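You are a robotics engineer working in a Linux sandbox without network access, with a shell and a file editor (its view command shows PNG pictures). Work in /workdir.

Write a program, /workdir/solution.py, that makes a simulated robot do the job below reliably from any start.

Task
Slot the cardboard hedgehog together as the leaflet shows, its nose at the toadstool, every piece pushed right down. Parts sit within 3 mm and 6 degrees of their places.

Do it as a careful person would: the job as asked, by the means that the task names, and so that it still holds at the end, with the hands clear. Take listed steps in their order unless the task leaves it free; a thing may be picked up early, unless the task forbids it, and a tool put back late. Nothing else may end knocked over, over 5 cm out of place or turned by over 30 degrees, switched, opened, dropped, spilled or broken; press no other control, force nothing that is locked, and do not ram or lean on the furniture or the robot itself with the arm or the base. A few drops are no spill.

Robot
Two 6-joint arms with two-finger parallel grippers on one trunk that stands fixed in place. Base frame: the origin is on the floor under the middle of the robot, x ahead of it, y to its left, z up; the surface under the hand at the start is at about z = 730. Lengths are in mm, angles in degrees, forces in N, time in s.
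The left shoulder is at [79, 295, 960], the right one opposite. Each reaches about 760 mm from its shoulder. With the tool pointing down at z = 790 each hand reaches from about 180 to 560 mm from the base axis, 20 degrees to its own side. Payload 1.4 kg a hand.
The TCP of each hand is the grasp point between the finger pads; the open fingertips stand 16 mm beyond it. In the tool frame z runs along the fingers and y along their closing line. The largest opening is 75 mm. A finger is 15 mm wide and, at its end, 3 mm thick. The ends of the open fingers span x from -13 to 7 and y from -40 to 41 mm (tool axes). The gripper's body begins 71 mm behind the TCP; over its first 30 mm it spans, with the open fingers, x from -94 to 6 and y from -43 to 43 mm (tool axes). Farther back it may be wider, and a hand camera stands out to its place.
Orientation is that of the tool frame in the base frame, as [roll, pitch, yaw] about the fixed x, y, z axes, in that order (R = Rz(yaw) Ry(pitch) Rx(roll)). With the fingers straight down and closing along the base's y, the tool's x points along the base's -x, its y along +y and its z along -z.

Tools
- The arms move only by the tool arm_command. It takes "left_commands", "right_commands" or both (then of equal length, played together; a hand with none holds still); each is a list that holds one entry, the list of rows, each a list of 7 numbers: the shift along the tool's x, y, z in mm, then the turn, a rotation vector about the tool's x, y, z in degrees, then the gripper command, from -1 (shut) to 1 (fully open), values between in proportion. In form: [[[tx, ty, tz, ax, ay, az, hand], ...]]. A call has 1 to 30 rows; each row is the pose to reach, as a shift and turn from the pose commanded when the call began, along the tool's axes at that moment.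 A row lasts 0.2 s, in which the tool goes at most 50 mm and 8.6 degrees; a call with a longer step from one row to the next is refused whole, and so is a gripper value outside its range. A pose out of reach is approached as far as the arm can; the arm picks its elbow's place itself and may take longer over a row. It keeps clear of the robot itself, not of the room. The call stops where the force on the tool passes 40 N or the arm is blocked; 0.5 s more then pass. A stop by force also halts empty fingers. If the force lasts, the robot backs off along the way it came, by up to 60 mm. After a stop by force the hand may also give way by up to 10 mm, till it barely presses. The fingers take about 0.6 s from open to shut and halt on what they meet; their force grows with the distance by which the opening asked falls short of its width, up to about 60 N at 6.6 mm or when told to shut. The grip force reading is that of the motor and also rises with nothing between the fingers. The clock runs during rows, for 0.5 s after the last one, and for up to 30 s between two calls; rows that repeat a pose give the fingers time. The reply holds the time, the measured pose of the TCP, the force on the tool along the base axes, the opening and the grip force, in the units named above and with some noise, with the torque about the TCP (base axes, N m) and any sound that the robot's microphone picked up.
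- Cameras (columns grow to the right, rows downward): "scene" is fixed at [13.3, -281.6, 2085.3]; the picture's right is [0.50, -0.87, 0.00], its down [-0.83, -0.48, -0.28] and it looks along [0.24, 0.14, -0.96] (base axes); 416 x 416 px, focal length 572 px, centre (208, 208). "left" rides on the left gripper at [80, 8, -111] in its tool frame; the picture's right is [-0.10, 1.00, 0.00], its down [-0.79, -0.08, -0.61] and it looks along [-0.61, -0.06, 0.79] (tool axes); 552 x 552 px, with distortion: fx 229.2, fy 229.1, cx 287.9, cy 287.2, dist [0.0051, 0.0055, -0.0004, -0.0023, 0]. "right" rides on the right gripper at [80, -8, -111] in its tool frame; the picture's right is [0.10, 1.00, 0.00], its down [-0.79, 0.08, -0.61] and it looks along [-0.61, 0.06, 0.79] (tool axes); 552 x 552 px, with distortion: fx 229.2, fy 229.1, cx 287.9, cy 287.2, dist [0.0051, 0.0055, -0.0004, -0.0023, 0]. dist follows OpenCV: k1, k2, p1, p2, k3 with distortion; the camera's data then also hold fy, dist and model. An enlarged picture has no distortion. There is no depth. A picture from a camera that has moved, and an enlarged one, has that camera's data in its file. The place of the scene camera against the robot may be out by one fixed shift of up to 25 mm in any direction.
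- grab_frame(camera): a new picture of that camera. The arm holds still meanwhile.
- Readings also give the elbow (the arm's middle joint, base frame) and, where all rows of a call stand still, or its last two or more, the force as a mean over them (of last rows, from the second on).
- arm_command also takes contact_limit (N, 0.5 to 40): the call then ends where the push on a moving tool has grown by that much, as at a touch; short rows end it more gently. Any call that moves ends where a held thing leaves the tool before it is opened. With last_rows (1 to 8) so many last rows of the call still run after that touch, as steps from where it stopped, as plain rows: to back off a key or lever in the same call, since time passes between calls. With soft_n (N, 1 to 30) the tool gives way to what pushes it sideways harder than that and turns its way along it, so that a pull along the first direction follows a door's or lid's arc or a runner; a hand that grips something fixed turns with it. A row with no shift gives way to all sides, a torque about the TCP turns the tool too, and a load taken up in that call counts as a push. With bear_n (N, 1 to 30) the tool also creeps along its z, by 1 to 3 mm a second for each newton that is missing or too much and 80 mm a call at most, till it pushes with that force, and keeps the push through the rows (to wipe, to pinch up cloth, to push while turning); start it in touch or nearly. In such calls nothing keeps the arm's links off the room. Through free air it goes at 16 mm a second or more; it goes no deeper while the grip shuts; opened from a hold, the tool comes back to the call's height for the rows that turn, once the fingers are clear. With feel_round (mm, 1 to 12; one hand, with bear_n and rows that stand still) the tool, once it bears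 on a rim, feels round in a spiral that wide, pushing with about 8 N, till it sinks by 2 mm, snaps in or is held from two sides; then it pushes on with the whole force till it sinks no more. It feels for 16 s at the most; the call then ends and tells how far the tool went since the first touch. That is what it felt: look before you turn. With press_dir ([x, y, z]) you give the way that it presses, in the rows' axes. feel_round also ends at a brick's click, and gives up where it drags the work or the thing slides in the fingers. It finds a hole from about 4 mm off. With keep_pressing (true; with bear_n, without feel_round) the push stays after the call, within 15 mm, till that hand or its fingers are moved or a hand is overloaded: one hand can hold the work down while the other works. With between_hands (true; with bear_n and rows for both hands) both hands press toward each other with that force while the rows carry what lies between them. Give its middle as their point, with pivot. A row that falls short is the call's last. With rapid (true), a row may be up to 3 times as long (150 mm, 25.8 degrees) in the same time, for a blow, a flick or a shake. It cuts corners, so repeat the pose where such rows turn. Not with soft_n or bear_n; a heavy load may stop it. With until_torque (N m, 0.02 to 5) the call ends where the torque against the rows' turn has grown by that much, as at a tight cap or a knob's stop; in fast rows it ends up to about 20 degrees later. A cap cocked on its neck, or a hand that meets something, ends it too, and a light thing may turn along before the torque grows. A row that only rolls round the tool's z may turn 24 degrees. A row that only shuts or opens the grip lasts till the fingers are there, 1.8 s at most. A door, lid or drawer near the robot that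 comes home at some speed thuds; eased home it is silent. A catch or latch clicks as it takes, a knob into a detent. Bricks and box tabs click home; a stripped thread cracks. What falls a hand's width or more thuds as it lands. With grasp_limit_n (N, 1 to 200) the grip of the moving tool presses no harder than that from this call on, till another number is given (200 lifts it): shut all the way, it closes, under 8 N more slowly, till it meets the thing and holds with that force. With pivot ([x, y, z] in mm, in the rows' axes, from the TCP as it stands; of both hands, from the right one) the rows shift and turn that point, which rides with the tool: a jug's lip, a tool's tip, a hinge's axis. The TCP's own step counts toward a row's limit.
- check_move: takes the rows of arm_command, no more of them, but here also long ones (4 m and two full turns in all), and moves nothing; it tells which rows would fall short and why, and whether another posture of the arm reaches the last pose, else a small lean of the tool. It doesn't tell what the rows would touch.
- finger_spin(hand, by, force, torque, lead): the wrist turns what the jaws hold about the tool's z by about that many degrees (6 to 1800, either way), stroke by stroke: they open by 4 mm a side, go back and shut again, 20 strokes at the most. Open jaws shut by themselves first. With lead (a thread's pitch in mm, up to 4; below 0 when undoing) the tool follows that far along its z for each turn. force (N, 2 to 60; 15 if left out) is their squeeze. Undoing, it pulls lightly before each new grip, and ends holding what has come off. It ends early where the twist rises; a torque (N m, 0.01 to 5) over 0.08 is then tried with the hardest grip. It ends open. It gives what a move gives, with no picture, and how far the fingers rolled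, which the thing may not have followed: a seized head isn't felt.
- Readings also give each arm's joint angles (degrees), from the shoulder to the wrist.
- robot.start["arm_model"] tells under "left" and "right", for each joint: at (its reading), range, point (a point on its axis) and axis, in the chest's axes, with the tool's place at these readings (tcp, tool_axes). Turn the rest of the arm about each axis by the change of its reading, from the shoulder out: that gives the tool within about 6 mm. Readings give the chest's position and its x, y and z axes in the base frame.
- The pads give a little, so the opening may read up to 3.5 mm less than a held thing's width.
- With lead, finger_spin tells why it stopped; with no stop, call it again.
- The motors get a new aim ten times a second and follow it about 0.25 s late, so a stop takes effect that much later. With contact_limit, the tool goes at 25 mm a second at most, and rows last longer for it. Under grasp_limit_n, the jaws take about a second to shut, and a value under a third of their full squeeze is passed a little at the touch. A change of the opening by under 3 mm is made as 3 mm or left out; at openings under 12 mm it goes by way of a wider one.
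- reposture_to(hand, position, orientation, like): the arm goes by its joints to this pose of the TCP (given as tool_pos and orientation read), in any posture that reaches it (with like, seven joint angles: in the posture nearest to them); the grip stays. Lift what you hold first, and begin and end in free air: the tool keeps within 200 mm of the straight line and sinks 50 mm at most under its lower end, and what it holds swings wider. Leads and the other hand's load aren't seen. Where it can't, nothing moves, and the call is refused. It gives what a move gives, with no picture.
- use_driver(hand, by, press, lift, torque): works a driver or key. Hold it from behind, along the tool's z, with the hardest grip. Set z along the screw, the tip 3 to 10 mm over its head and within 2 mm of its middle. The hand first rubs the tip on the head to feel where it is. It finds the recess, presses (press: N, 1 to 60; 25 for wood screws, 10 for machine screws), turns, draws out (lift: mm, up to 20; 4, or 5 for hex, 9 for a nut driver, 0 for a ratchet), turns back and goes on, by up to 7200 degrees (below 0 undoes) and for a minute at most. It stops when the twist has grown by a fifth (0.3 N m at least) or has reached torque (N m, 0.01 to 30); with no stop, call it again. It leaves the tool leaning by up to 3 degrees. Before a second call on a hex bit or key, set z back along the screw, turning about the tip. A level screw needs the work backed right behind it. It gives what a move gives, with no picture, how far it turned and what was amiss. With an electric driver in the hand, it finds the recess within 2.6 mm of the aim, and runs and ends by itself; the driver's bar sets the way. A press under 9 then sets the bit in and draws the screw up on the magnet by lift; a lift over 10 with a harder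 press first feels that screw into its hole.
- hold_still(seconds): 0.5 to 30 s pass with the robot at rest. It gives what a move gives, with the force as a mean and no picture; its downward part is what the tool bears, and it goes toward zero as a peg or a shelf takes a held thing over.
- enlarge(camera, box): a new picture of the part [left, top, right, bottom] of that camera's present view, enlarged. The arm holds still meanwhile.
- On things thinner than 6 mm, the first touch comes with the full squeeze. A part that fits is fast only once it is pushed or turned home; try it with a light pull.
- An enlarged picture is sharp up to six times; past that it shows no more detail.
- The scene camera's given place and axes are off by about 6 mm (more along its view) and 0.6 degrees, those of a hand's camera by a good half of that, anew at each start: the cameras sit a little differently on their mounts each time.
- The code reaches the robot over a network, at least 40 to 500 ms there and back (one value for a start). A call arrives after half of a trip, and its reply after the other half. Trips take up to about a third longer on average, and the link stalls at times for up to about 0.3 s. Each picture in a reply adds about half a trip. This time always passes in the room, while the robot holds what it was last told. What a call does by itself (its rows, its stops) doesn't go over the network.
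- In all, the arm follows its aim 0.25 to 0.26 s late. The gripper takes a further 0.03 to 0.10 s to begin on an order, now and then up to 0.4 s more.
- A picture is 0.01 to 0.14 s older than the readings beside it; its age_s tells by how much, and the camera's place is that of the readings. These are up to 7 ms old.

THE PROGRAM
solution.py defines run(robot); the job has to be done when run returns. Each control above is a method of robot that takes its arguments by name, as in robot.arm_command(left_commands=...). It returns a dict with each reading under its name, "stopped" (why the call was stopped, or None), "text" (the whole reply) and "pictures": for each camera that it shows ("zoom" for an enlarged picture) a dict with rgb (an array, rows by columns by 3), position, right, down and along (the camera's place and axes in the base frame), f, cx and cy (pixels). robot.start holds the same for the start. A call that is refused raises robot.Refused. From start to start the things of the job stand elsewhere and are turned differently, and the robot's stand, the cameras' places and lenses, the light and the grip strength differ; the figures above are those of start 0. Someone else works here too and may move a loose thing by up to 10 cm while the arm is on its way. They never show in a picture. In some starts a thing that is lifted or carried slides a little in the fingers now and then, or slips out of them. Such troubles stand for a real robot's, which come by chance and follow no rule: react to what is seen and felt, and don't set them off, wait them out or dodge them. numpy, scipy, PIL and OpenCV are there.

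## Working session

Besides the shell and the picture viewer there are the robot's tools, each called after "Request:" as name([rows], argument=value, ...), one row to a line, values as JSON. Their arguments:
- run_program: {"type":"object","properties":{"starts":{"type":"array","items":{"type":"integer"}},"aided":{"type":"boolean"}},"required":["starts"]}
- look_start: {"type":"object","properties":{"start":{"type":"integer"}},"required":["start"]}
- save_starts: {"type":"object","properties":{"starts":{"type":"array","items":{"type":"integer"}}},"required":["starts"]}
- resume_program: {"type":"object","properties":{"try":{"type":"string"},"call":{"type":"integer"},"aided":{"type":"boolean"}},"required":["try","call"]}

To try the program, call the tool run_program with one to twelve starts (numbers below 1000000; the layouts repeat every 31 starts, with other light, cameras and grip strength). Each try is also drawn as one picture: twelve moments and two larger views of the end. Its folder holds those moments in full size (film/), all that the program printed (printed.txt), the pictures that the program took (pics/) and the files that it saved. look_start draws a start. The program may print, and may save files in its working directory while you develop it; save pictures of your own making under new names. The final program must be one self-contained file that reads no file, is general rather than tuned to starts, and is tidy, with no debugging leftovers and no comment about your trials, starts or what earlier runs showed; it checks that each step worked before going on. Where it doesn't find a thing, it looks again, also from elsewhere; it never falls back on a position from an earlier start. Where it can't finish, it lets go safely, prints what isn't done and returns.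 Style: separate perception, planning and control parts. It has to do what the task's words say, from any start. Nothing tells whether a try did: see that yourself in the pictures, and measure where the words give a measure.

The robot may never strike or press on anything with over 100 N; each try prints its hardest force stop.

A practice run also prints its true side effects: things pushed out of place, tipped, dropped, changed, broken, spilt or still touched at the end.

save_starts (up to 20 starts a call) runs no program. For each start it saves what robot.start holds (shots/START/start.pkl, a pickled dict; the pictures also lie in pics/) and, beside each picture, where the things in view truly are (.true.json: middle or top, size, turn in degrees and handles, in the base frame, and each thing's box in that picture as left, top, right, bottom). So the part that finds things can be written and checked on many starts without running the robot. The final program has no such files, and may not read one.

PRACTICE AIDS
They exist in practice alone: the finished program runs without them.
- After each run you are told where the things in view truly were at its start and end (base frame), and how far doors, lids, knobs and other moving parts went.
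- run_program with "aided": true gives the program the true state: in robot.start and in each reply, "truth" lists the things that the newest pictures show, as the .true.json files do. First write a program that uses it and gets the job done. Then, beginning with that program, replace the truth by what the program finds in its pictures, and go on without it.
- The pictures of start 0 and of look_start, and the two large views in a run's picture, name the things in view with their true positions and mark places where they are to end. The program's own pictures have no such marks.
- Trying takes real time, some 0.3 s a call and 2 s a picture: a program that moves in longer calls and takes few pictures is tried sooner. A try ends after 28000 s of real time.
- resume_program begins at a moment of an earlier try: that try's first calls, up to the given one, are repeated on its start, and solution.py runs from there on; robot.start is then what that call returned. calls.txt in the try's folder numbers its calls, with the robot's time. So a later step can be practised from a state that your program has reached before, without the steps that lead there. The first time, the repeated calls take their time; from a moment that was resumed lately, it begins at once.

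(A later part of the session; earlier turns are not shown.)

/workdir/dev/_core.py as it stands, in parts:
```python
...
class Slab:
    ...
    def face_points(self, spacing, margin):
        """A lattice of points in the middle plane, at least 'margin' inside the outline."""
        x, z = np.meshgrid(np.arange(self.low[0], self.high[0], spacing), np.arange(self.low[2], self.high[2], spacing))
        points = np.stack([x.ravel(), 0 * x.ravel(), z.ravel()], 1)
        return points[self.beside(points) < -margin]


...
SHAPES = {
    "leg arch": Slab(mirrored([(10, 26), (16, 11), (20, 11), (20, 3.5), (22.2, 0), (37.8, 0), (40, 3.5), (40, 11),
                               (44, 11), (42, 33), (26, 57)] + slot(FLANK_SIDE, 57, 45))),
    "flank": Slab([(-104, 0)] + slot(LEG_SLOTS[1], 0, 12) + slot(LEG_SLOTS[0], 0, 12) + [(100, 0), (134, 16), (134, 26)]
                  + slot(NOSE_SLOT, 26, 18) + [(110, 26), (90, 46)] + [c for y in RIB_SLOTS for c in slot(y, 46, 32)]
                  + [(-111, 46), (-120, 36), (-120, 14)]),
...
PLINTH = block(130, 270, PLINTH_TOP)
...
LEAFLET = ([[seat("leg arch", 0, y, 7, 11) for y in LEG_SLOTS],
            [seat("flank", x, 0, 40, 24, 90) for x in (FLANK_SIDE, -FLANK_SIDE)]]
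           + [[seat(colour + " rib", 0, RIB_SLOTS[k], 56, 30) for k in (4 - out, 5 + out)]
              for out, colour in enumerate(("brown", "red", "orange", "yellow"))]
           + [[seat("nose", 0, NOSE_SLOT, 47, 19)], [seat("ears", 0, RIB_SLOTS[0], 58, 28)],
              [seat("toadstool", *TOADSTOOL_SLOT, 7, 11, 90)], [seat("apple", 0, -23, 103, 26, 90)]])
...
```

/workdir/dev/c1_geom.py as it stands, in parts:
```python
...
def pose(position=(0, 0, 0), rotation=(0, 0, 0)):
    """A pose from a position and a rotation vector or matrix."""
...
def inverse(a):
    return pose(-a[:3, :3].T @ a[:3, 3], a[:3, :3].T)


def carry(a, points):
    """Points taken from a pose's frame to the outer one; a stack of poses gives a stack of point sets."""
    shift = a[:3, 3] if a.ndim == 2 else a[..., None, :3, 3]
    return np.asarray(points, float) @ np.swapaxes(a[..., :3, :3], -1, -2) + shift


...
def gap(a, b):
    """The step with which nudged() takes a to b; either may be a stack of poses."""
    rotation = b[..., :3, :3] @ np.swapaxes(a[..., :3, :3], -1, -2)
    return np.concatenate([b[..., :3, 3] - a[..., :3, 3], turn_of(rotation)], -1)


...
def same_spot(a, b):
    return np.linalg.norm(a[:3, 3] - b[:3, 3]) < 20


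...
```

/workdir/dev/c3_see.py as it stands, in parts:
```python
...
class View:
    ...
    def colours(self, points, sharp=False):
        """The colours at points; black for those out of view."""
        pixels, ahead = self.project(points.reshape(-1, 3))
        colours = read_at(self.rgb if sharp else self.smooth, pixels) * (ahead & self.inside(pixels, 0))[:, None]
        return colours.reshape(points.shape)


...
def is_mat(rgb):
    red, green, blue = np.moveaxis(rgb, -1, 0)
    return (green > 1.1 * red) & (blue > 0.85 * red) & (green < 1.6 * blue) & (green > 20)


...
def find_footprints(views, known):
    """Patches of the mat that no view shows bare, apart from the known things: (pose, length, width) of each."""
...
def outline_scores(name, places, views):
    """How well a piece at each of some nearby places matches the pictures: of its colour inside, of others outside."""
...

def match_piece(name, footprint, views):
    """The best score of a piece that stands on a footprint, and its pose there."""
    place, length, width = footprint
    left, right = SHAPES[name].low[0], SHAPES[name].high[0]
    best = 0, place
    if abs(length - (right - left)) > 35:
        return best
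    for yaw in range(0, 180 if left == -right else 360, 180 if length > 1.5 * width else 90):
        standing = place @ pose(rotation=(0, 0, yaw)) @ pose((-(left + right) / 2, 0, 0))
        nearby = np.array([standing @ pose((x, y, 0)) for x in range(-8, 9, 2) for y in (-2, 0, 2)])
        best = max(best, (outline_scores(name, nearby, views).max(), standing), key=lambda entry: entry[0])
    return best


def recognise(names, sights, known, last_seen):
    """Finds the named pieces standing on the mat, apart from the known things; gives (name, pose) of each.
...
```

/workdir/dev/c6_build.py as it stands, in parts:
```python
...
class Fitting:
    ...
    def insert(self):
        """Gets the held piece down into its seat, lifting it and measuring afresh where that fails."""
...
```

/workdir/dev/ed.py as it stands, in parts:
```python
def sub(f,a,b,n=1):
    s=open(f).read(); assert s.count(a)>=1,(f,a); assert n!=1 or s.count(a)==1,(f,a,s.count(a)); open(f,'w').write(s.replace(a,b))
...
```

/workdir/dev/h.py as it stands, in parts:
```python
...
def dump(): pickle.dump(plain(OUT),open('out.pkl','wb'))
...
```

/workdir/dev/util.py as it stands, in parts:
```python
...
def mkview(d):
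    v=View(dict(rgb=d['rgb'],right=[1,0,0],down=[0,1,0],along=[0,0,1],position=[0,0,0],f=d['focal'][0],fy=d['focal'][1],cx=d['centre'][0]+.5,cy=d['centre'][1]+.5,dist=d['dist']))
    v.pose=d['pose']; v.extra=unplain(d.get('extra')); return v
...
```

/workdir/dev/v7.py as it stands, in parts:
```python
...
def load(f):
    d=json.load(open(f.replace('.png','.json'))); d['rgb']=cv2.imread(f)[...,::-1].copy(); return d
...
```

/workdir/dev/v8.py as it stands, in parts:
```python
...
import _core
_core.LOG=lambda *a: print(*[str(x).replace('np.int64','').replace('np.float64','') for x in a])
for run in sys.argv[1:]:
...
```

```bash
cd /workdir && cat dev/id2.py; cat dev/mk.sh; cat dev/ed.py; ls dev/_core.py -la; ls -d runs/03[0-3]*
```

```text
import sys; sys.path.insert(0,'/workdir/dev')
from util import *
out=pickle.load(open(lastrun()+'out.pkl','rb'))
st=pickle.load(open('shots/5/start.pkl','rb'))
ch=Chain(st,'right')
for k,v in out.items():
    if k.startswith('press'):
        aim,q,f,m=v
        tool,J=ch.forward(q)
        tau=J[:3].T@np.array(f)*180/np.pi/1000+J[3:].T@np.array(m)
        print(k,q.round(1),(aim-q).round(2),tau.round(2),(-tau/np.radians(aim-q)).round(0))
ims=[]
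for k in ('hover','hovero','after','aftero'):
    v=mkview(out[k]); ims.append(draw(v,SHAPES['leg arch'],v.extra))
save('pics/m.png',tile(ims,2))
#!/bin/bash
cd /workdir; cat dev/c[0-9]_*.py "$@" > solution.py; python3 -m py_compile solution.py
def sub(f,a,b,n=1):
    s=open(f).read(); assert s.count(a)>=1,(f,a); assert n!=1 or s.count(a)==1,(f,a,s.count(a)); open(f,'w').write(s.replace(a,b))
G,K,S,P,A,B,R=['/workdir/dev/'+f for f in ('c1_geom.py','c2_kit.py','c3_see.py','c4_plan.py','c5_arm.py','c6_build.py','c7_run.py')]
-rw-r--r-- 1 agent agent 84553 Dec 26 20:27 dev/_core.py
runs/030_start110
runs/031_start110
runs/032_start105
runs/032_start110
runs/032_start113
runs/032_start123
runs/032_start193
runs/032_start200
runs/032_start201
runs/032_start202
runs/032_start205
runs/032_start208
runs/032_start218
runs/032_start93
runs/033_start102
runs/033_start105
runs/033_start123
runs/033_start193
runs/033_start301
runs/033_start302
runs/033_start303
runs/033_start304
runs/033_start305
runs/033_start306
runs/033_start307
runs/033_start93
```

```bash
cd /workdir && cat dev/util.py; nproc; grep -h "^survey" runs/0*/log.txt | grep -o "('flank', \[[^]]*\])" | sort | uniq -c | sort -rn | head -20
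```

```text
import glob, pickle, sys, os, json
import numpy as np, cv2
np.set_printoptions(suppress=True,linewidth=170)
src=''.join(open(f).read() for f in sorted(glob.glob('/workdir/dev/c[0-9]_*.py')))
open('/workdir/dev/_core.py','w').write(src)
sys.path.insert(0,'/workdir/dev')
from _core import *
def unplain(o):
    if isinstance(o,(tuple,list)):
        if len(o)==3 and isinstance(o[0],str) and o[0]=='slab': return Slab(o[1],o[2])
        return [unplain(v) for v in o]
    return o
def LOG(*a): pass
import _core; _core.LOG=LOG
def mkview(d):
    v=View(dict(rgb=d['rgb'],right=[1,0,0],down=[0,1,0],along=[0,0,1],position=[0,0,0],f=d['focal'][0],fy=d['focal'][1],cx=d['centre'][0]+.5,cy=d['centre'][1]+.5,dist=d['dist']))
    v.pose=d['pose']; v.extra=unplain(d.get('extra')); return v
def save(path,im): cv2.imwrite(path,np.ascontiguousarray(np.clip(im,0,255).astype(np.uint8)[...,::-1]))
def rect(v,T,u0,u1,v0,v1,res,axes=(0,2),off=0,gain=1.5,du=10):
    a,b=np.meshgrid(u0+(np.arange(int((u1-u0)/res))+.5)*res,v1-(np.arange(int((v1-v0)/res))+.5)*res)
    X=np.full(a.shape+(3,),float(off)); X[...,axes[0]]=a; X[...,axes[1]]=b
    px,ok=v.project(carry(T,X)); px[~ok]=-10
    im=cv2.remap(v.rgb,px.astype(np.float32),None,cv2.INTER_CUBIC)
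    im=np.ascontiguousarray((255*np.clip(im/255,0,1)**(1/gain)).astype(np.uint8))
    if du:
      for u in range(-400,400,du):
        x=int(round((u-u0)/res-.5))
        if 0<=x<im.shape[1]: im[::4,x]=(0,255,255); cv2.putText(im,str(u),(x+2,10),0,0.33,(255,255,255))
        y=int(round((v1-u)/res-.5))
        if 0<=y<im.shape[0]: im[y,::4]=(0,255,255); cv2.putText(im,str(u),(0,y-2),0,0.33,(255,255,255))
    return im
def tile(ims,cols):
    h=max(i.shape[0] for i in ims);w=max(i.shape[1] for i in ims)
    W=np.zeros((h*((len(ims)+cols-1)//cols),w*cols,3),np.uint8)
    for k,i in enumerate(ims): W[k//cols*h:k//cols*h+i.shape[0],k%cols*w:k%cols*w+i.shape[1]]=np.clip(i,0,255)
    return W
def lastrun(k=1): return sorted(glob.glob('/workdir/runs/*/'))[-k]
def draw(v,slab,T,scale=1,gamma=.6,seen=None,r=None):
    im=cv2.resize((255*(v.rgb/255)**gamma).astype(np.uint8),None,fx=scale,fy=scale,interpolation=cv2.INTER_CUBIC)
    P=lambda q:tuple((((q+.5)*scale-.5)*16).round().astype(int))
    for (p,d),col in zip(piece_edges(slab,carry(inverse(T),v.pose[:3,3]),1.5),((0,255,255),(255,0,255))):
        for q in v.project(carry(T,p))[0]:
            if np.abs(q).max()<3000: cv2.circle(im,P(q),8,col,-1,cv2.LINE_AA,4)
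    if seen:
        k=0
        for s in seen:
            rr=r[k:k+len(s[1])];k+=len(s[1])
            if s[0] is v:
                for q,e in zip(s[2],rr): cv2.circle(im,P(q),12,(255,255,0) if abs(e)<2 else (255,0,0),-1,cv2.LINE_AA,4)
    return im
2
     25 ('flank', [-125, 0, 90])
     20 ('flank', [-180, 0, 90])
      7 ('flank', [-120, 0, 90])
      5 ('flank', [-124, 0, 90])
      3 ('flank', [-180, -4, 90])
      3 ('flank', [-179, 0, 90])
      2 ('flank', [-180, 10, -90])
      2 ('flank', [-177, 0, 91])
      2 ('flank', [-175, 0, 90])
      1 ('flank', [-180, 6, 90])
      1 ('flank', [-180, 13, -90])
      1 ('flank', [-180, 10, 90])
      1 ('flank', [-179, 9, 90])
      1 ('flank', [-179, 1, 90])
      1 ('flank', [-179, -6, 90])
      1 ('flank', [-177, 0, 89])
      1 ('flank', [-125, 1, 90])
```

```bash
cd /workdir && cat > dev/f1.py <<'E'
import sys; sys.path.insert(0,'/workdir/dev')
from util import *
def surveys(run):
    O=pickle.load(open(run+'/out.pkl','rb'))
    ks=sorted(k for k in O if k.startswith('ov_'))
    groups=[];last=-5
    for k in ks:
        n=int(k[3:])
        if n!=last+1: groups.append([])
        groups[-1].append(k); last=n
    for g in groups:
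        vs=[mkview(O[k]) for k in g]
        yield vs[0].extra[0],[(v,[tuple(b) for b in v.extra[1]]) for v in vs]
if __name__=='__main__':
  for run in sys.argv[1:]:
    for plinth,sights in surveys(run):
        views=[v for v,_ in sights]
        for fp in find_footprints(views,[(PLINTH,plinth)]):
            place,length,width=fp
            if length<200: continue
            rel=gap(np.eye(4),inverse(plinth)@place)
            res=[]
            for yaw in (0,180):
                standing = place @ pose(rotation=(0, 0, yaw)) @ pose((-7, 0, 0))
                nearby = np.array([standing @ pose((x, y, 0)) for x in range(-8, 9, 2) for y in (-2, 0, 2)])
                sc=outline_scores('flank',nearby,views)
                res.append((int(round(gap(np.eye(4),inverse(plinth)@standing)[5])),round(float(sc.max()),2),int(sc.argmax()//3*2-8)))
            print(run[-12:],rel[[0,1]].round(1),round(length),round(width),sorted(res,reverse=True))
        break
E
python3 dev/f1.py runs/033_* runs/032_*
```

```text
033_start102 [-179.4    3.7] 237 19 [(90, 0.41, 4), (-90, 0.29, 8)]
033_start102 [-123.9    6.1] 244 22 [(90, 0.61, 0), (-90, 0.5, -8)]
033_start105 [-124.    6.] 244 22 [(90, 0.65, 2), (-90, 0.45, -8)]
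033_start105 [-179.5    4. ] 236 19 [(90, 0.41, 4), (-90, 0.24, 8)]
033_start123 [-124.6    4.4] 243 19 [(90, 0.67, 4), (-90, 0.51, 8)]
033_start123 [-179.6    3.9] 236 19 [(90, 0.6, 4), (-90, 0.52, 8)]
033_start193 [-179.3    3.6] 237 19 [(90, 0.51, 4), (-90, 0.37, 8)]
033_start193 [-124.3    6.6] 245 21 [(90, 0.55, 2), (-90, 0.46, -8)]
033_start301 [-124.5    4.9] 242 19 [(90, 0.64, 2), (-90, 0.45, -8)]
033_start301 [-180.     2.9] 234 18 [(90, 0.4, 4), (-90, 0.42, 8)]
033_start302 [-124.2    5.3] 245 22 [(90, 0.64, 2), (-90, 0.46, -8)]
033_start302 [-179.7    2.8] 236 19 [(90, 0.43, 4), (-90, 0.34, 8)]
033_start303 [-122.4    5.5] 245 27 [(90, 0.68, 2), (-90, 0.51, -8)]
033_start303 [-179.9    6. ] 242 20 [(90, 0.44, 2), (-90, 0.45, -8)]
033_start304 [-124.1    6.4] 245 22 [(90, 0.68, 0), (-90, 0.57, -8)]
033_start304 [-179.6    3.4] 235 19 [(90, 0.43, 4), (-90, 0.32, 8)]
033_start305 [-124.6    5.8] 246 21 [(90, 0.64, 0), (-90, 0.51, -8)]
033_start305 [-179.6    3.9] 238 19 [(90, 0.42, 4), (-90, 0.45, 8)]
033_start306 [-124.7    5.8] 246 21 [(90, 0.62, 2), (-90, 0.47, -8)]
033_start306 [-179.7    3.3] 237 19 [(90, 0.42, 4), (-90, 0.31, 8)]
033_start307 [-124.2    6.6] 245 21 [(90, 0.61, 2), (-90, 0.44, -8)]
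033_start307 [-179.2    4.1] 236 19 [(90, 0.42, 4), (-90, 0.25, 8)]
/033_start93 [-125.     5.3] 243 21 [(90, 0.62, 2), (-90, 0.45, -8)]
/033_start93 [-180.2    1.3] 227 18 [(90, 0.41, 6), (-90, 0.34, 8)]
032_start105 [-124.    6.] 244 22 [(90, 0.65, 2), (-90, 0.46, -8)]
032_start105 [-179.5    4.5] 237 19 [(90, 0.4, 2), (-90, 0.22, 8)]
032_start110 [-179.6    2.9] 236 19 [(90, 0.61, 4), (-90, 0.51, 8)]
032_start110 [-124.6    5.8] 244 21 [(90, 0.61, 2), (-90, 0.46, -8)]
032_start113 [-179.4    3.6] 239 19 [(90, 0.72, 4), (-90, 0.53, 8)]
032_start113 [-124.9    6.6] 245 20 [(90, 0.71, 0), (-90, 0.57, -8)]
032_start123 [-179.6    4.9] 240 19 [(90, 0.62, 2), (-90, 0.46, 8)]
032_start123 [-124.6    6.4] 245 23 [(90, 0.67, 2), (-90, 0.51, -8)]
032_start193 [-124.3    6.6] 245 21 [(90, 0.55, 2), (-90, 0.45, -8)]
032_start193 [-179.3    4.1] 236 19 [(90, 0.51, 2), (-90, 0.35, 8)]
032_start200 [-179.3    3.6] 239 19 [(90, 0.59, 4), (-90, 0.42, 8)]
032_start200 [-124.3    6.6] 245 23 [(90, 0.64, 2), (-90, 0.46, -8)]
032_start201 [-124.9    6.1] 244 20 [(90, 0.61, 0), (-90, 0.51, -8)]
032_start201 [-179.4    3.6] 235 19 [(90, 0.38, 4), (-90, 0.24, 8)]
032_start202 [-179.5    5.5] 243 19 [(90, 0.44, 2), (-90, 0.25, -8)]
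032_start202 [-123.6    6.5] 245 24 [(90, 0.67, 2), (-90, 0.47, -6)]
032_start205 [-179.8    6.7] 243 20 [(90, 0.68, 0), (-90, 0.52, -8)]
032_start205 [-122.3    6.7] 245 27 [(90, 0.7, 0), (-90, 0.55, -8)]
032_start208 [-124.7    3.8] 242 19 [(90, 0.65, 2), (-90, 0.48, 8)]
032_start208 [-179.7    3.3] 235 19 [(90, 0.42, 4), (-90, 0.28, 8)]
032_start218 [-124.6    5.9] 246 23 [(90, 0.65, 0), (-90, 0.51, -8)]
032_start218 [-179.6    3.4] 239 19 [(90, 0.62, 4), (-90, 0.33, 8)]
/032_start93 [-124.7    5.3] 243 21 [(90, 0.63, 2), (-90, 0.4, -8)]
/032_start93 [-180.2    2.8] 230 18 [(90, 0.41, 4), (-90, 0.3, 8)]
```

```bash
cd /workdir && grep -n "def is_plinth" -A 22 dev/c3_see.py; cat > dev/f2.py <<'E'
import sys; sys.path.insert(0,'/workdir/dev')
from f1 import *
def seen_through(name, places, views):
    points = carry(places, SHAPES[name].face_points(3, 1.5))
    return np.any([is_mat(view.colours(points)) for view in views], 0).sum(-1)
for run in sys.argv[1:]:
    for plinth,sights in surveys(run):
        views=[v for v,_ in sights]
        for fp in find_footprints(views,[(PLINTH,plinth)]):
            place,length,width=fp
            if length<200: continue
            rel=gap(np.eye(4),inverse(plinth)@place)
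            res=[]
            for yaw in (0,180):
                standing = place @ pose(rotation=(0, 0, yaw)) @ pose((-7, 0, 0))
                nearby = np.array([standing @ pose((x, y, 0)) for x in range(-8, 9, 2) for y in (-2, 0, 2)])
                sc=outline_scores('flank',nearby,views); th=seen_through('flank',nearby,views)
                res.append((int(round(gap(np.eye(4),inverse(plinth)@standing)[5])),round(float(sc.max()),2),int(th[sc.argmax()]),int(th.min()),int(th.argmin()//3*2-8)))
            print(run[-12:],rel[[0,1]].round(1),round(length),round(width),sorted(res,reverse=True))
E
python3 dev/f2.py runs/033_* runs/032_*
```

```text
129:def is_plinth(rgb):
130-    red, green, blue = np.moveaxis(rgb, -1, 0)
131-    return (green > 1.2 * red) & (green > 1.45 * blue) & (green > 45)
132-
133-
134-def is_mat(rgb):
135-    red, green, blue = np.moveaxis(rgb, -1, 0)
136-    return (green > 1.1 * red) & (blue > 0.85 * red) & (green < 1.6 * blue) & (green > 20)
137-
138-
139-def is_ground(rgb):
140-    return is_plinth(rgb) | is_mat(rgb)
141-
142-
143-Fix = namedtuple("Fix", "camera plinth spread rim_count grid_count rim_agreement grid_agreement")
144-
145-
146-def slid(place, step):
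147-    """A pose shifted by step[:2] on the mat and turned by step[2]."""
148-    return nudged(place, np.array([step[0], step[1], 0, 0, 0, step[2]]))
149-
150-
151-def level(place):
033_start102 [-179.4    3.7] 237 19 [(90, 0.41, 3, 0, 2), (-90, 0.29, 36, 22, 8)]
033_start102 [-123.9    6.1] 244 22 [(90, 0.61, 0, 0, 0), (-90, 0.5, 76, 42, 8)]
033_start105 [-124.    6.] 244 22 [(90, 0.65, 6, 0, 0), (-90, 0.45, 89, 45, 8)]
033_start105 [-179.5    4. ] 236 19 [(90, 0.41, 1, 0, 2), (-90, 0.24, 30, 23, 8)]
033_start123 [-124.6    4.4] 243 19 [(90, 0.67, 1, 0, 2), (-90, 0.51, 41, 26, 8)]
033_start123 [-179.6    3.9] 236 19 [(90, 0.6, 0, 0, 2), (-90, 0.52, 34, 22, 8)]
033_start193 [-179.3    3.6] 237 19 [(90, 0.51, 0, 0, 4), (-90, 0.37, 40, 28, 8)]
033_start193 [-124.3    6.6] 245 21 [(90, 0.55, 6, 0, 0), (-90, 0.46, 93, 62, 8)]
033_start301 [-124.5    4.9] 242 19 [(90, 0.64, 1, 0, 2), (-90, 0.45, 86, 38, 8)]
033_start301 [-180.     2.9] 234 18 [(90, 0.4, 0, 0, 2), (-90, 0.42, 24, 24, 8)]
033_start301 [-124.5    3.4] 239 19 [(90, 0.64, 0, 0, 4), (-90, 0.45, 37, 27, 8)]
033_start301 [-179.5   13.9] 232 19 [(90, 0.41, 0, 0, 2), (-90, 0.3, 24, 23, 8)]
033_start302 [-124.2    5.3] 245 22 [(90, 0.64, 0, 0, 0), (-90, 0.46, 83, 37, 8)]
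033_start302 [-179.7    2.8] 236 19 [(90, 0.43, 0, 0, 2), (-90, 0.34, 24, 22, 8)]
033_start303 [-122.4    5.5] 245 27 [(90, 0.68, 52, 0, 0), (-90, 0.51, 70, 38, 8)]
033_start303 [-179.9    6. ] 242 20 [(90, 0.44, 1, 0, 0), (-90, 0.45, 66, 25, 6)]
033_start303 [-178.8   18.2] 244 19 [(90, 0.63, 2, 0, 0), (-90, 0.26, 73, 28, 0)]
033_start304 [-124.1    6.4] 245 22 [(90, 0.68, 0, 0, 0), (-90, 0.57, 65, 36, 8)]
033_start304 [-179.6    3.4] 235 19 [(90, 0.43, 0, 0, 2), (-90, 0.32, 24, 22, 8)]
033_start305 [-124.6    5.8] 246 21 [(90, 0.64, 0, 0, 0), (-90, 0.51, 74, 35, 8)]
033_start305 [-179.6    3.9] 238 19 [(90, 0.42, 2, 0, 2), (-90, 0.45, 36, 22, 8)]
033_start305 [-124.7    5.7] 245 21 [(90, 0.63, 4, 0, 0), (-90, 0.5, 74, 35, 8)]
033_start305 [-179.7   16.8] 241 19 [(90, 0.43, 5, 0, 2), (-90, 0.29, 40, 22, 8)]
033_start306 [-124.7    5.8] 246 21 [(90, 0.62, 2, 0, 0), (-90, 0.47, 85, 44, 8)]
033_start306 [-179.7    3.3] 237 19 [(90, 0.42, 0, 0, 2), (-90, 0.31, 29, 22, 8)]
033_start307 [-124.2    6.6] 245 21 [(90, 0.61, 1, 0, 0), (-90, 0.44, 69, 33, 8)]
033_start307 [-179.2    4.1] 236 19 [(90, 0.42, 2, 0, 2), (-90, 0.25, 33, 22, 8)]
/033_start93 [-125.     5.3] 243 21 [(90, 0.62, 3, 0, 2), (-90, 0.45, 82, 46, 8)]
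/033_start93 [-180.2    1.3] 227 18 [(90, 0.41, 0, 0, 4), (-90, 0.34, 25, 25, 8)]
032_start105 [-124.    6.] 244 22 [(90, 0.65, 9, 0, 0), (-90, 0.46, 86, 43, 8)]
032_start105 [-179.5    4.5] 237 19 [(90, 0.4, 5, 0, 2), (-90, 0.22, 34, 26, 8)]
032_start110 [-179.6    2.9] 236 19 [(90, 0.61, 0, 0, 4), (-90, 0.51, 43, 24, 8)]
032_start110 [-124.6    5.8] 244 21 [(90, 0.61, 3, 0, 0), (-90, 0.46, 89, 56, 8)]
032_start113 [-179.4    3.6] 239 19 [(90, 0.72, 0, 0, 2), (-90, 0.53, 35, 22, 8)]
032_start113 [-124.9    6.6] 245 20 [(90, 0.71, 0, 0, 0), (-90, 0.57, 67, 34, 8)]
032_start123 [-179.6    4.9] 240 19 [(90, 0.62, 0, 0, 0), (-90, 0.46, 41, 22, 8)]
032_start123 [-124.6    6.4] 245 23 [(90, 0.67, 0, 0, 0), (-90, 0.51, 68, 35, 8)]
032_start193 [-124.3    6.6] 245 21 [(90, 0.55, 7, 0, 0), (-90, 0.45, 94, 64, 8)]
032_start193 [-179.3    4.1] 236 19 [(90, 0.51, 0, 0, 2), (-90, 0.35, 45, 28, 8)]
032_start200 [-179.3    3.6] 239 19 [(90, 0.59, 1, 0, 2), (-90, 0.42, 34, 22, 8)]
032_start200 [-124.3    6.6] 245 23 [(90, 0.64, 2, 0, 0), (-90, 0.46, 79, 45, 8)]
032_start201 [-124.9    6.1] 244 20 [(90, 0.61, 0, 0, 0), (-90, 0.51, 66, 31, 8)]
032_start201 [-179.4    3.6] 235 19 [(90, 0.38, 1, 0, 2), (-90, 0.24, 32, 23, 8)]
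032_start202 [-179.5    5.5] 243 19 [(90, 0.44, 1, 0, 0), (-90, 0.25, 70, 26, 6)]
032_start202 [-123.6    6.5] 245 24 [(90, 0.67, 2, 0, 0), (-90, 0.47, 107, 41, 8)]
032_start205 [-179.8    6.7] 243 20 [(90, 0.68, 0, 0, 0), (-90, 0.52, 65, 26, 6)]
032_start205 [-122.3    6.7] 245 27 [(90, 0.7, 77, 0, 0), (-90, 0.55, 141, 46, 8)]
032_start208 [-124.7    3.8] 242 19 [(90, 0.65, 4, 0, 2), (-90, 0.48, 42, 28, 8)]
032_start208 [-179.7    3.3] 235 19 [(90, 0.42, 0, 0, 2), (-90, 0.28, 27, 22, 8)]
032_start218 [-124.6    5.9] 246 23 [(90, 0.65, 0, 0, 0), (-90, 0.51, 68, 34, 8)]
032_start218 [-179.6    3.4] 239 19 [(90, 0.62, 1, 0, 2), (-90, 0.33, 32, 22, 8)]
/032_start93 [-124.7    5.3] 243 21 [(90, 0.63, 0, 0, 2), (-90, 0.4, 87, 48, 8)]
/032_start93 [-180.2    2.8] 230 18 [(90, 0.41, 0, 0, 4), (-90, 0.3, 24, 24, 8)]
```

```bash
cd /workdir/dev && python3 - <<'E'
from ed import *
sub(S,'''def match_piece(name, footprint, views):
    """The best score of a piece that stands on a footprint, and its pose there."""
    place, length, width = footprint
    left, right = SHAPES[name].low[0], SHAPES[name].high[0]
    best = 0, place
    if abs(length - (right - left)) > 35:
        return best
    for yaw in range(0, 180 if left == -right else 360, 180 if length > 1.5 * width else 90):
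        standing = place @ pose(rotation=(0, 0, yaw)) @ pose((-(left + right) / 2, 0, 0))
        nearby = np.array([standing @ pose((x, y, 0)) for x in range(-8, 9, 2) for y in (-2, 0, 2)])
        best = max(best, (outline_scores(name, nearby, views).max(), standing), key=lambda entry: entry[0])
    return best
''','''def seen_through(name, places, views):
    """For a piece at each of some places, at how many points of its face a picture shows the mat instead."""
    points = carry(places, SHAPES[name].face_points(3, 1.5))
    return np.any([is_mat(view.colours(points)) for view in views], 0).sum(-1)


def match_piece(name, footprint, views):
    """The score of a piece that stands on a footprint, and its pose there. The wrong way round, it would hide bare mat."""
    place, length, width = footprint
    left, right = SHAPES[name].low[0], SHAPES[name].high[0]
    if abs(length - (right - left)) > 35:
        return 0, place
    ways = []
    for yaw in range(0, 180 if left == -right else 360, 180 if length > 1.5 * width else 90):
        standing = place @ pose(rotation=(0, 0, yaw)) @ pose((-(left + right) / 2, 0, 0))
        nearby = np.array([standing @ pose((x, y, 0)) for x in range(-8, 9, 2) for y in (-2, 0, 2)])
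        score = outline_scores(name, nearby, views).max()
        ways.append((score * np.exp(-seen_through(name, nearby, views).min() / 20), score, standing))
    return max(ways, key=lambda way: way[0])[1:]
''')
E
cd /workdir; cat > dev/f3.py <<'E'
import sys,time; sys.path.insert(0,'/workdir/dev')
from f1 import *
names=[s.name for st in LEAFLET for s in st]
for run in sys.argv[1:]:
    for plinth,sights in surveys(run):
        t=time.time()
        found=recognise(names,sights,[(PLINTH,plinth)],[])
        g=[(n,gap(np.eye(4),inverse(plinth)@p)[[0,1,5]]) for n,p in found]
        odd=[(n,p.round(1).tolist()) for n,p in g if (n=='flank' and (abs(p[1])>2 or abs(p[2]-90)>1)) or (n!='flank' and min(abs(p[2]),abs(abs(p[2])-180))>2)]
        # margins
        views=[v for v,_ in sights]
        table = [{name: match_piece(name, footprint, views) for name in set(names)} for footprint in find_footprints(views, [(PLINTH,plinth)])]
        m=[]
        for n,p in found:
            row=[r for r in table if same_spot(r[n][1],p)][0]
            o=max((v[0],k) for k,v in row.items() if k!=n)
            m.append((round(row[n][0]/max(o[0],1e-3),1),n,round(float(row[n][0]),2),o[1]))
        print(run[-12:],len(found),len(table),odd,sorted(m)[:3],'low',min((x[2],x[1]) for x in m),round(time.time()-t,1),flush=True)
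        break
E
python3 dev/f3.py runs/033_* runs/032_* | sed 's/np.float64//g;s/np.float32//g'
```

```text
033_start102 16 16 [] [((1.2), 'toadstool', 0.4, 'nose'), ((1.4), 'yellow rib', 0.67, 'leg arch'), ((1.7), 'orange rib', 0.67, 'leg arch')] low (0.4, 'toadstool') 6.8
033_start105 16 16 [] [((1.2), 'toadstool', 0.38, 'nose'), ((1.4), 'yellow rib', 0.7, 'leg arch'), ((1.5), 'yellow rib', 0.64, 'leg arch')] low (0.38, 'toadstool') 6.9
033_start123 16 16 [] [((1.3), 'toadstool', 0.44, 'nose'), ((1.5), 'yellow rib', 0.76, 'leg arch'), ((1.9), 'orange rib', 0.68, 'leg arch')] low (0.44, 'toadstool') 7.2
033_start193 16 16 [] [((0.9), 'toadstool', 0.3, 'nose'), ((1.6), 'orange rib', 0.67, 'yellow rib'), ((1.6), 'red rib', 0.59, 'brown rib')] low (0.3, 'toadstool') 7.0
033_start301 16 16 [] [((1.1), 'toadstool', 0.39, 'nose'), ((1.8), 'yellow rib', 0.7, 'leg arch'), ((1.8), 'yellow rib', 0.77, 'leg arch')] low (0.39, 'toadstool') 7.3
033_start302 16 16 [('flank', [-180.0, -4.2, 90.0])] [((0.9), 'toadstool', 0.35, 'nose'), ((1.7), 'yellow rib', 0.73, 'leg arch'), ((2.1), 'ears', 0.71, 'leg arch')] low (0.35, 'toadstool') 7.3
033_start303 16 16 [] [((1.1), 'toadstool', 0.4, 'nose'), ((1.5), 'yellow rib', 0.69, 'leg arch'), ((1.5), 'yellow rib', 0.79, 'leg arch')] low (0.4, 'toadstool') 6.9
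033_start304 16 16 [('flank', [-179.9, -3.6, 90.0])] [((1.0), 'toadstool', 0.37, 'nose'), ((1.7), 'red rib', 0.72, 'brown rib'), ((1.7), 'yellow rib', 0.71, 'leg arch')] low (0.37, 'toadstool') 7.0
033_start305 16 16 [] [((0.9), 'toadstool', 0.3, 'nose'), ((1.4), 'yellow rib', 0.71, 'leg arch'), ((1.7), 'orange rib', 0.72, 'leg arch')] low (0.3, 'toadstool') 6.8
033_start306 16 16 [] [((1.1), 'toadstool', 0.36, 'nose'), ((1.7), 'yellow rib', 0.71, 'leg arch'), ((1.8), 'orange rib', 0.72, 'yellow rib')] low (0.36, 'toadstool') 6.8
033_start307 16 16 [] [((0.9), 'toadstool', 0.34, 'nose'), ((1.4), 'yellow rib', 0.63, 'leg arch'), ((1.6), 'red rib', 0.67, 'brown rib')] low (0.34, 'toadstool') 6.8
/033_start93 16 16 [] [((1.2), 'toadstool', 0.32, 'nose'), ((1.6), 'orange rib', 0.61, 'leg arch'), ((1.6), 'yellow rib', 0.62, 'leg arch')] low (0.32, 'toadstool') 6.7
032_start105 16 16 [] [((1.2), 'toadstool', 0.39, 'nose'), ((1.5), 'yellow rib', 0.66, 'leg arch'), ((1.6), 'yellow rib', 0.73, 'leg arch')] low (0.39, 'toadstool') 6.4
032_start110 16 16 [('flank', [-179.8, -4.1, 90.0])] [((0.8), 'toadstool', 0.29, 'nose'), ((1.4), 'yellow rib', 0.62, 'leg arch'), ((1.5), 'orange rib', 0.61, 'yellow rib')] low (0.29, 'toadstool') 6.4
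032_start113 16 16 [] [((1.2), 'toadstool', 0.31, 'nose'), ((1.4), 'yellow rib', 0.62, 'leg arch'), ((1.6), 'orange rib', 0.62, 'leg arch')] low (0.31, 'toadstool') 6.3
032_start123 16 16 [] [((1.2), 'toadstool', 0.44, 'nose'), ((1.7), 'yellow rib', 0.76, 'leg arch'), ((1.8), 'yellow rib', 0.72, 'leg arch')] low (0.44, 'toadstool') 6.6
032_start193 16 16 [] [((1.0), 'toadstool', 0.32, 'nose'), ((1.5), 'orange rib', 0.64, 'yellow rib'), ((1.5), 'red rib', 0.57, 'brown rib')] low (0.32, 'toadstool') 6.4
032_start200 16 16 [] [((0.7), 'toadstool', 0.24, 'nose'), ((0.9), 'orange rib', 0.39, 'leg arch'), ((1.0), 'yellow rib', 0.43, 'leg arch')] low (0.24, 'toadstool') 6.6
032_start201 16 16 [('flank', [-179.3, -5.8, 90.0])] [((1.0), 'toadstool', 0.34, 'nose'), ((1.2), 'yellow rib', 0.65, 'leg arch'), ((1.8), 'red rib', 0.7, 'brown rib')] low (0.34, 'toadstool') 6.6
032_start202 16 16 [] [((0.6), 'toadstool', 0.22, 'nose'), ((1.5), 'yellow rib', 0.68, 'leg arch'), ((1.7), 'yellow rib', 0.77, 'leg arch')] low (0.22, 'toadstool') 6.7
032_start205 16 16 [] [((0.8), 'toadstool', 0.3, 'nose'), ((1.2), 'orange rib', 0.46, 'leg arch'), ((1.2), 'yellow rib', 0.57, 'leg arch')] low (0.3, 'toadstool') 6.7
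032_start208 16 16 [] [((0.9), 'toadstool', 0.33, 'nose'), ((1.6), 'yellow rib', 0.72, 'leg arch'), ((2.0), 'orange rib', 0.74, 'leg arch')] low (0.33, 'toadstool') 6.5
032_start218 16 16 [] [((0.8), 'toadstool', 0.3, 'nose'), ((1.3), 'yellow rib', 0.7, 'leg arch'), ((1.6), 'orange rib', 0.68, 'leg arch')] low (0.3, 'toadstool') 6.5
/032_start93 16 16 [] [((1.3), 'toadstool', 0.35, 'nose'), ((1.5), 'yellow rib', 0.59, 'leg arch'), ((1.7), 'orange rib', 0.62, 'leg arch')] low (0.35, 'toadstool') 6.3
```

```bash
cd /workdir; cat > dev/f4.py <<'E'
import sys,time; sys.path.insert(0,'/workdir/dev')
from f1 import *
from scipy.optimize import linear_sum_assignment as lsa
names=[s.name for st in LEAFLET for s in st]
D={}
for run in sys.argv[1:]:
    for plinth,sights in surveys(run):
        views=[v for v,_ in sights]
        T=[]
        for fp in find_footprints(views, [(PLINTH,plinth)]):
            place, length, width = fp; row={}
            for name in set(names):
                left, right = SHAPES[name].low[0], SHAPES[name].high[0]
                if abs(length - (right - left)) > 35: row[name]=[(0,0,0,0,np.zeros(3))]; continue
                ways=[]
                for yaw in range(0, 180 if left == -right else 360, 180 if length > 1.5 * width else 90):
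                    standing = place @ pose(rotation=(0, 0, yaw)) @ pose((-(left + right) / 2, 0, 0))
                    nearby = np.array([standing @ pose((x, y, 0)) for x in range(-8, 9, 2) for y in (-2, 0, 2)])
                    sc = outline_scores(name, nearby, views); th=seen_through(name,nearby,views)
                    ways.append((sc.max(),th.min(),len(SHAPES[name].face_points(3,1.5)),gap(np.eye(4),inverse(plinth)@standing)[[0,1,5]],gap(np.eye(4),inverse(plinth)@nearby[sc.argmax()])[[0,1,5]]))
                row[name]=ways
            T.append(row)
        D[run]=T
        break
pickle.dump(D,open('/tmp/D.pkl','wb'))
E
python3 dev/f4.py runs/033_* runs/032_* ; cat > dev/f5.py <<'E'
import pickle,numpy as np
from scipy.optimize import linear_sum_assignment as lsa
np.set_printoptions(suppress=True,linewidth=170)
D=pickle.load(open('/tmp/D.pkl','rb'))
names=['leg arch']*2+['flank']*2+[c+' rib' for c in ('brown','red','orange','yellow') for _ in (0,1)]+['nose','ears','toadstool','apple']
for run,T in D.items():
    out=[]
    for f in (lambda w:w[0], lambda w:w[0]*np.exp(-w[1]/20), lambda w:w[0]*np.exp(-w[1]/60)):
        S=np.array([[max(f(w) for w in r[n]) for n in names] for r in T])
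        i,k=lsa(S,maximize=True); tot=S[i,k].sum(); ms=[]
        for a,b in zip(i,k):
            S2=S.copy(); S2[a,[j for j,n in enumerate(names) if n==names[b]]]=-9
            i2,k2=lsa(S2,maximize=True); ms.append((round(float(tot-S2[i2,k2].sum()),2),names[b]))
        out.append((sorted(ms)[0],round(float(S[i,k].min()),2)))
        if len(out)==1: A=list(zip(i,k))
    print(run[-12:],out,{names[b]:int(max(T[a][names[b]],key=lambda w:w[0])[1]) for a,b in A if names[b]!='flank' and max(T[a][names[b]],key=lambda w:w[0])[1]>1})
E
python3 dev/f5.py
```

```text
033_start102 [((0.57, 'nose'), 0.4), ((0.69, 'nose'), 0.35), ((0.67, 'nose'), 0.4)] {'nose': 10}
033_start105 [((0.53, 'nose'), 0.38), ((0.63, 'apple'), 0.25), ((0.67, 'nose'), 0.38)] {'apple': 12, 'nose': 6}
033_start123 [((0.58, 'nose'), 0.44), ((0.78, 'apple'), 0.35), ((0.76, 'nose'), 0.44)] {'apple': 8, 'nose': 2}
033_start193 [((0.35, 'nose'), 0.3), ((0.22, 'apple'), 0.09), ((0.48, 'nose'), 0.28)] {'apple': 33, 'leg arch': 20, 'nose': 8}
033_start301 [((0.52, 'nose'), 0.39), ((0.57, 'apple'), 0.19), ((0.7, 'nose'), 0.35)] {'apple': 19, 'nose': 3}
033_start302 [((0.46, 'nose'), 0.35), ((0.76, 'nose'), 0.35), ((0.65, 'nose'), 0.35)] {'nose': 3}
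033_start303 [((0.41, 'nose'), 0.4), ((0.72, 'apple'), 0.34), ((0.61, 'nose'), 0.4)] {'apple': 9, 'nose': 2}
033_start304 [((0.47, 'nose'), 0.37), ((0.8, 'flank'), 0.37), ((0.67, 'nose'), 0.37)] {}
033_start305 [((0.42, 'nose'), 0.3), ((0.52, 'apple'), 0.23), ((0.6, 'nose'), 0.3)] {'apple': 15, 'nose': 3}
033_start306 [((0.54, 'nose'), 0.36), ((0.5, 'apple'), 0.14), ((0.67, 'apple'), 0.33)] {'apple': 25, 'nose': 5}
033_start307 [((0.34, 'nose'), 0.34), ((0.62, 'apple'), 0.29), ((0.54, 'nose'), 0.34)] {'apple': 10, 'nose': 3}
/033_start93 [((0.58, 'nose'), 0.32), ((0.51, 'apple'), 0.19), ((0.63, 'apple'), 0.32)] {'apple': 16, 'nose': 3}
032_start105 [((0.54, 'nose'), 0.39), ((0.61, 'apple'), 0.24), ((0.67, 'nose'), 0.37)] {'apple': 13, 'nose': 6}
032_start110 [((0.32, 'nose'), 0.29), ((0.51, 'apple'), 0.22), ((0.48, 'nose'), 0.29)] {'apple': 14, 'nose': 7, 'leg arch': 3}
032_start113 [((0.53, 'nose'), 0.31), ((0.56, 'apple'), 0.25), ((0.64, 'apple'), 0.31)] {'apple': 9, 'nose': 3}
032_start123 [((0.52, 'nose'), 0.44), ((0.83, 'apple'), 0.39), ((0.74, 'nose'), 0.44)] {'apple': 5}
032_start193 [((0.39, 'nose'), 0.32), ((0.14, 'apple'), 0.09), ((0.52, 'nose'), 0.28)] {'apple': 35, 'leg arch': 3, 'nose': 8, 'orange rib': 2}
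032_start200 [((0.31, 'nose'), 0.24), ((0.3, 'apple'), 0.07), ((0.43, 'leg arch'), 0.24)] {'apple': 37, 'nose': 3}
032_start201 [((0.37, 'nose'), 0.34), ((0.6, 'apple'), 0.29), ((0.56, 'nose'), 0.34)] {'apple': 11}
032_start202 [((0.26, 'nose'), 0.22), ((0.51, 'apple'), 0.22), ((0.43, 'nose'), 0.22)] {'apple': 10, 'nose': 2}
032_start205 [((0.33, 'nose'), 0.3), ((0.54, 'apple'), 0.24), ((0.53, 'nose'), 0.3)] {'apple': 16, 'nose': 3}
032_start208 [((0.46, 'nose'), 0.33), ((0.49, 'apple'), 0.16), ((0.62, 'nose'), 0.33)] {'apple': 23, 'nose': 5}
032_start218 [((0.39, 'nose'), 0.3), ((0.53, 'apple'), 0.24), ((0.55, 'nose'), 0.3)] {'apple': 14, 'nose': 3}
/032_start93 [((0.61, 'nose'), 0.35), ((0.47, 'apple'), 0.12), ((0.63, 'apple'), 0.28)] {'apple': 25, 'nose': 6}
```

```bash
cd /workdir; cat > dev/f6.py <<'E'
exec(open('dev/f5.py').read().split('for run')[0])
E={}
for run,T in D.items():
    S=np.array([[max(w[0] for w in r[n]) for n in names] for r in T])
    for a,b in zip(*lsa(S,maximize=True)):
        n=names[b]; w=max(T[a][n],key=lambda w:w[0]*np.exp(-w[1]/20))
        e=[p[1] if n=='flank' else min(p[0]+139.5,p[0]-25.5,key=abs) for p in w[3:]]
        E.setdefault(n,[]).append(e)
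for n,e in E.items():
    e=np.array(e); print(n,e.min(0).round(1),e.max(0).round(1),e.std(0).round(1))
E
python3 dev/f6.py
```

```text
apple [-1.2 -4.5] [0.9 3.9] [0.4 2.1]
leg arch [-0.2 -1.4] [1.9 2.5] [0.5 0.8]
brown rib [-2.4 -1.8] [0.4 0.9] [0.6 0.5]
yellow rib [-0.1 -2.7] [ 3.2 -0.5] [0.7 0.6]
orange rib [-0.1 -3.5] [ 3.  -0.4] [0.6 0.8]
red rib [-2.4 -3.1] [1.1 0.3] [0.8 0.8]
nose [-1.  -4.7] [0.  3.6] [0.2 2.3]
flank [-5.7 -1.2] [-0.3  1.6] [1.4 0.8]
ears [ 0.3 -1.7] [2.3 0.3] [0.5 0.5]
toadstool [-0.7 -2.6] [-0.1  1.8] [0.2 1.3]
```

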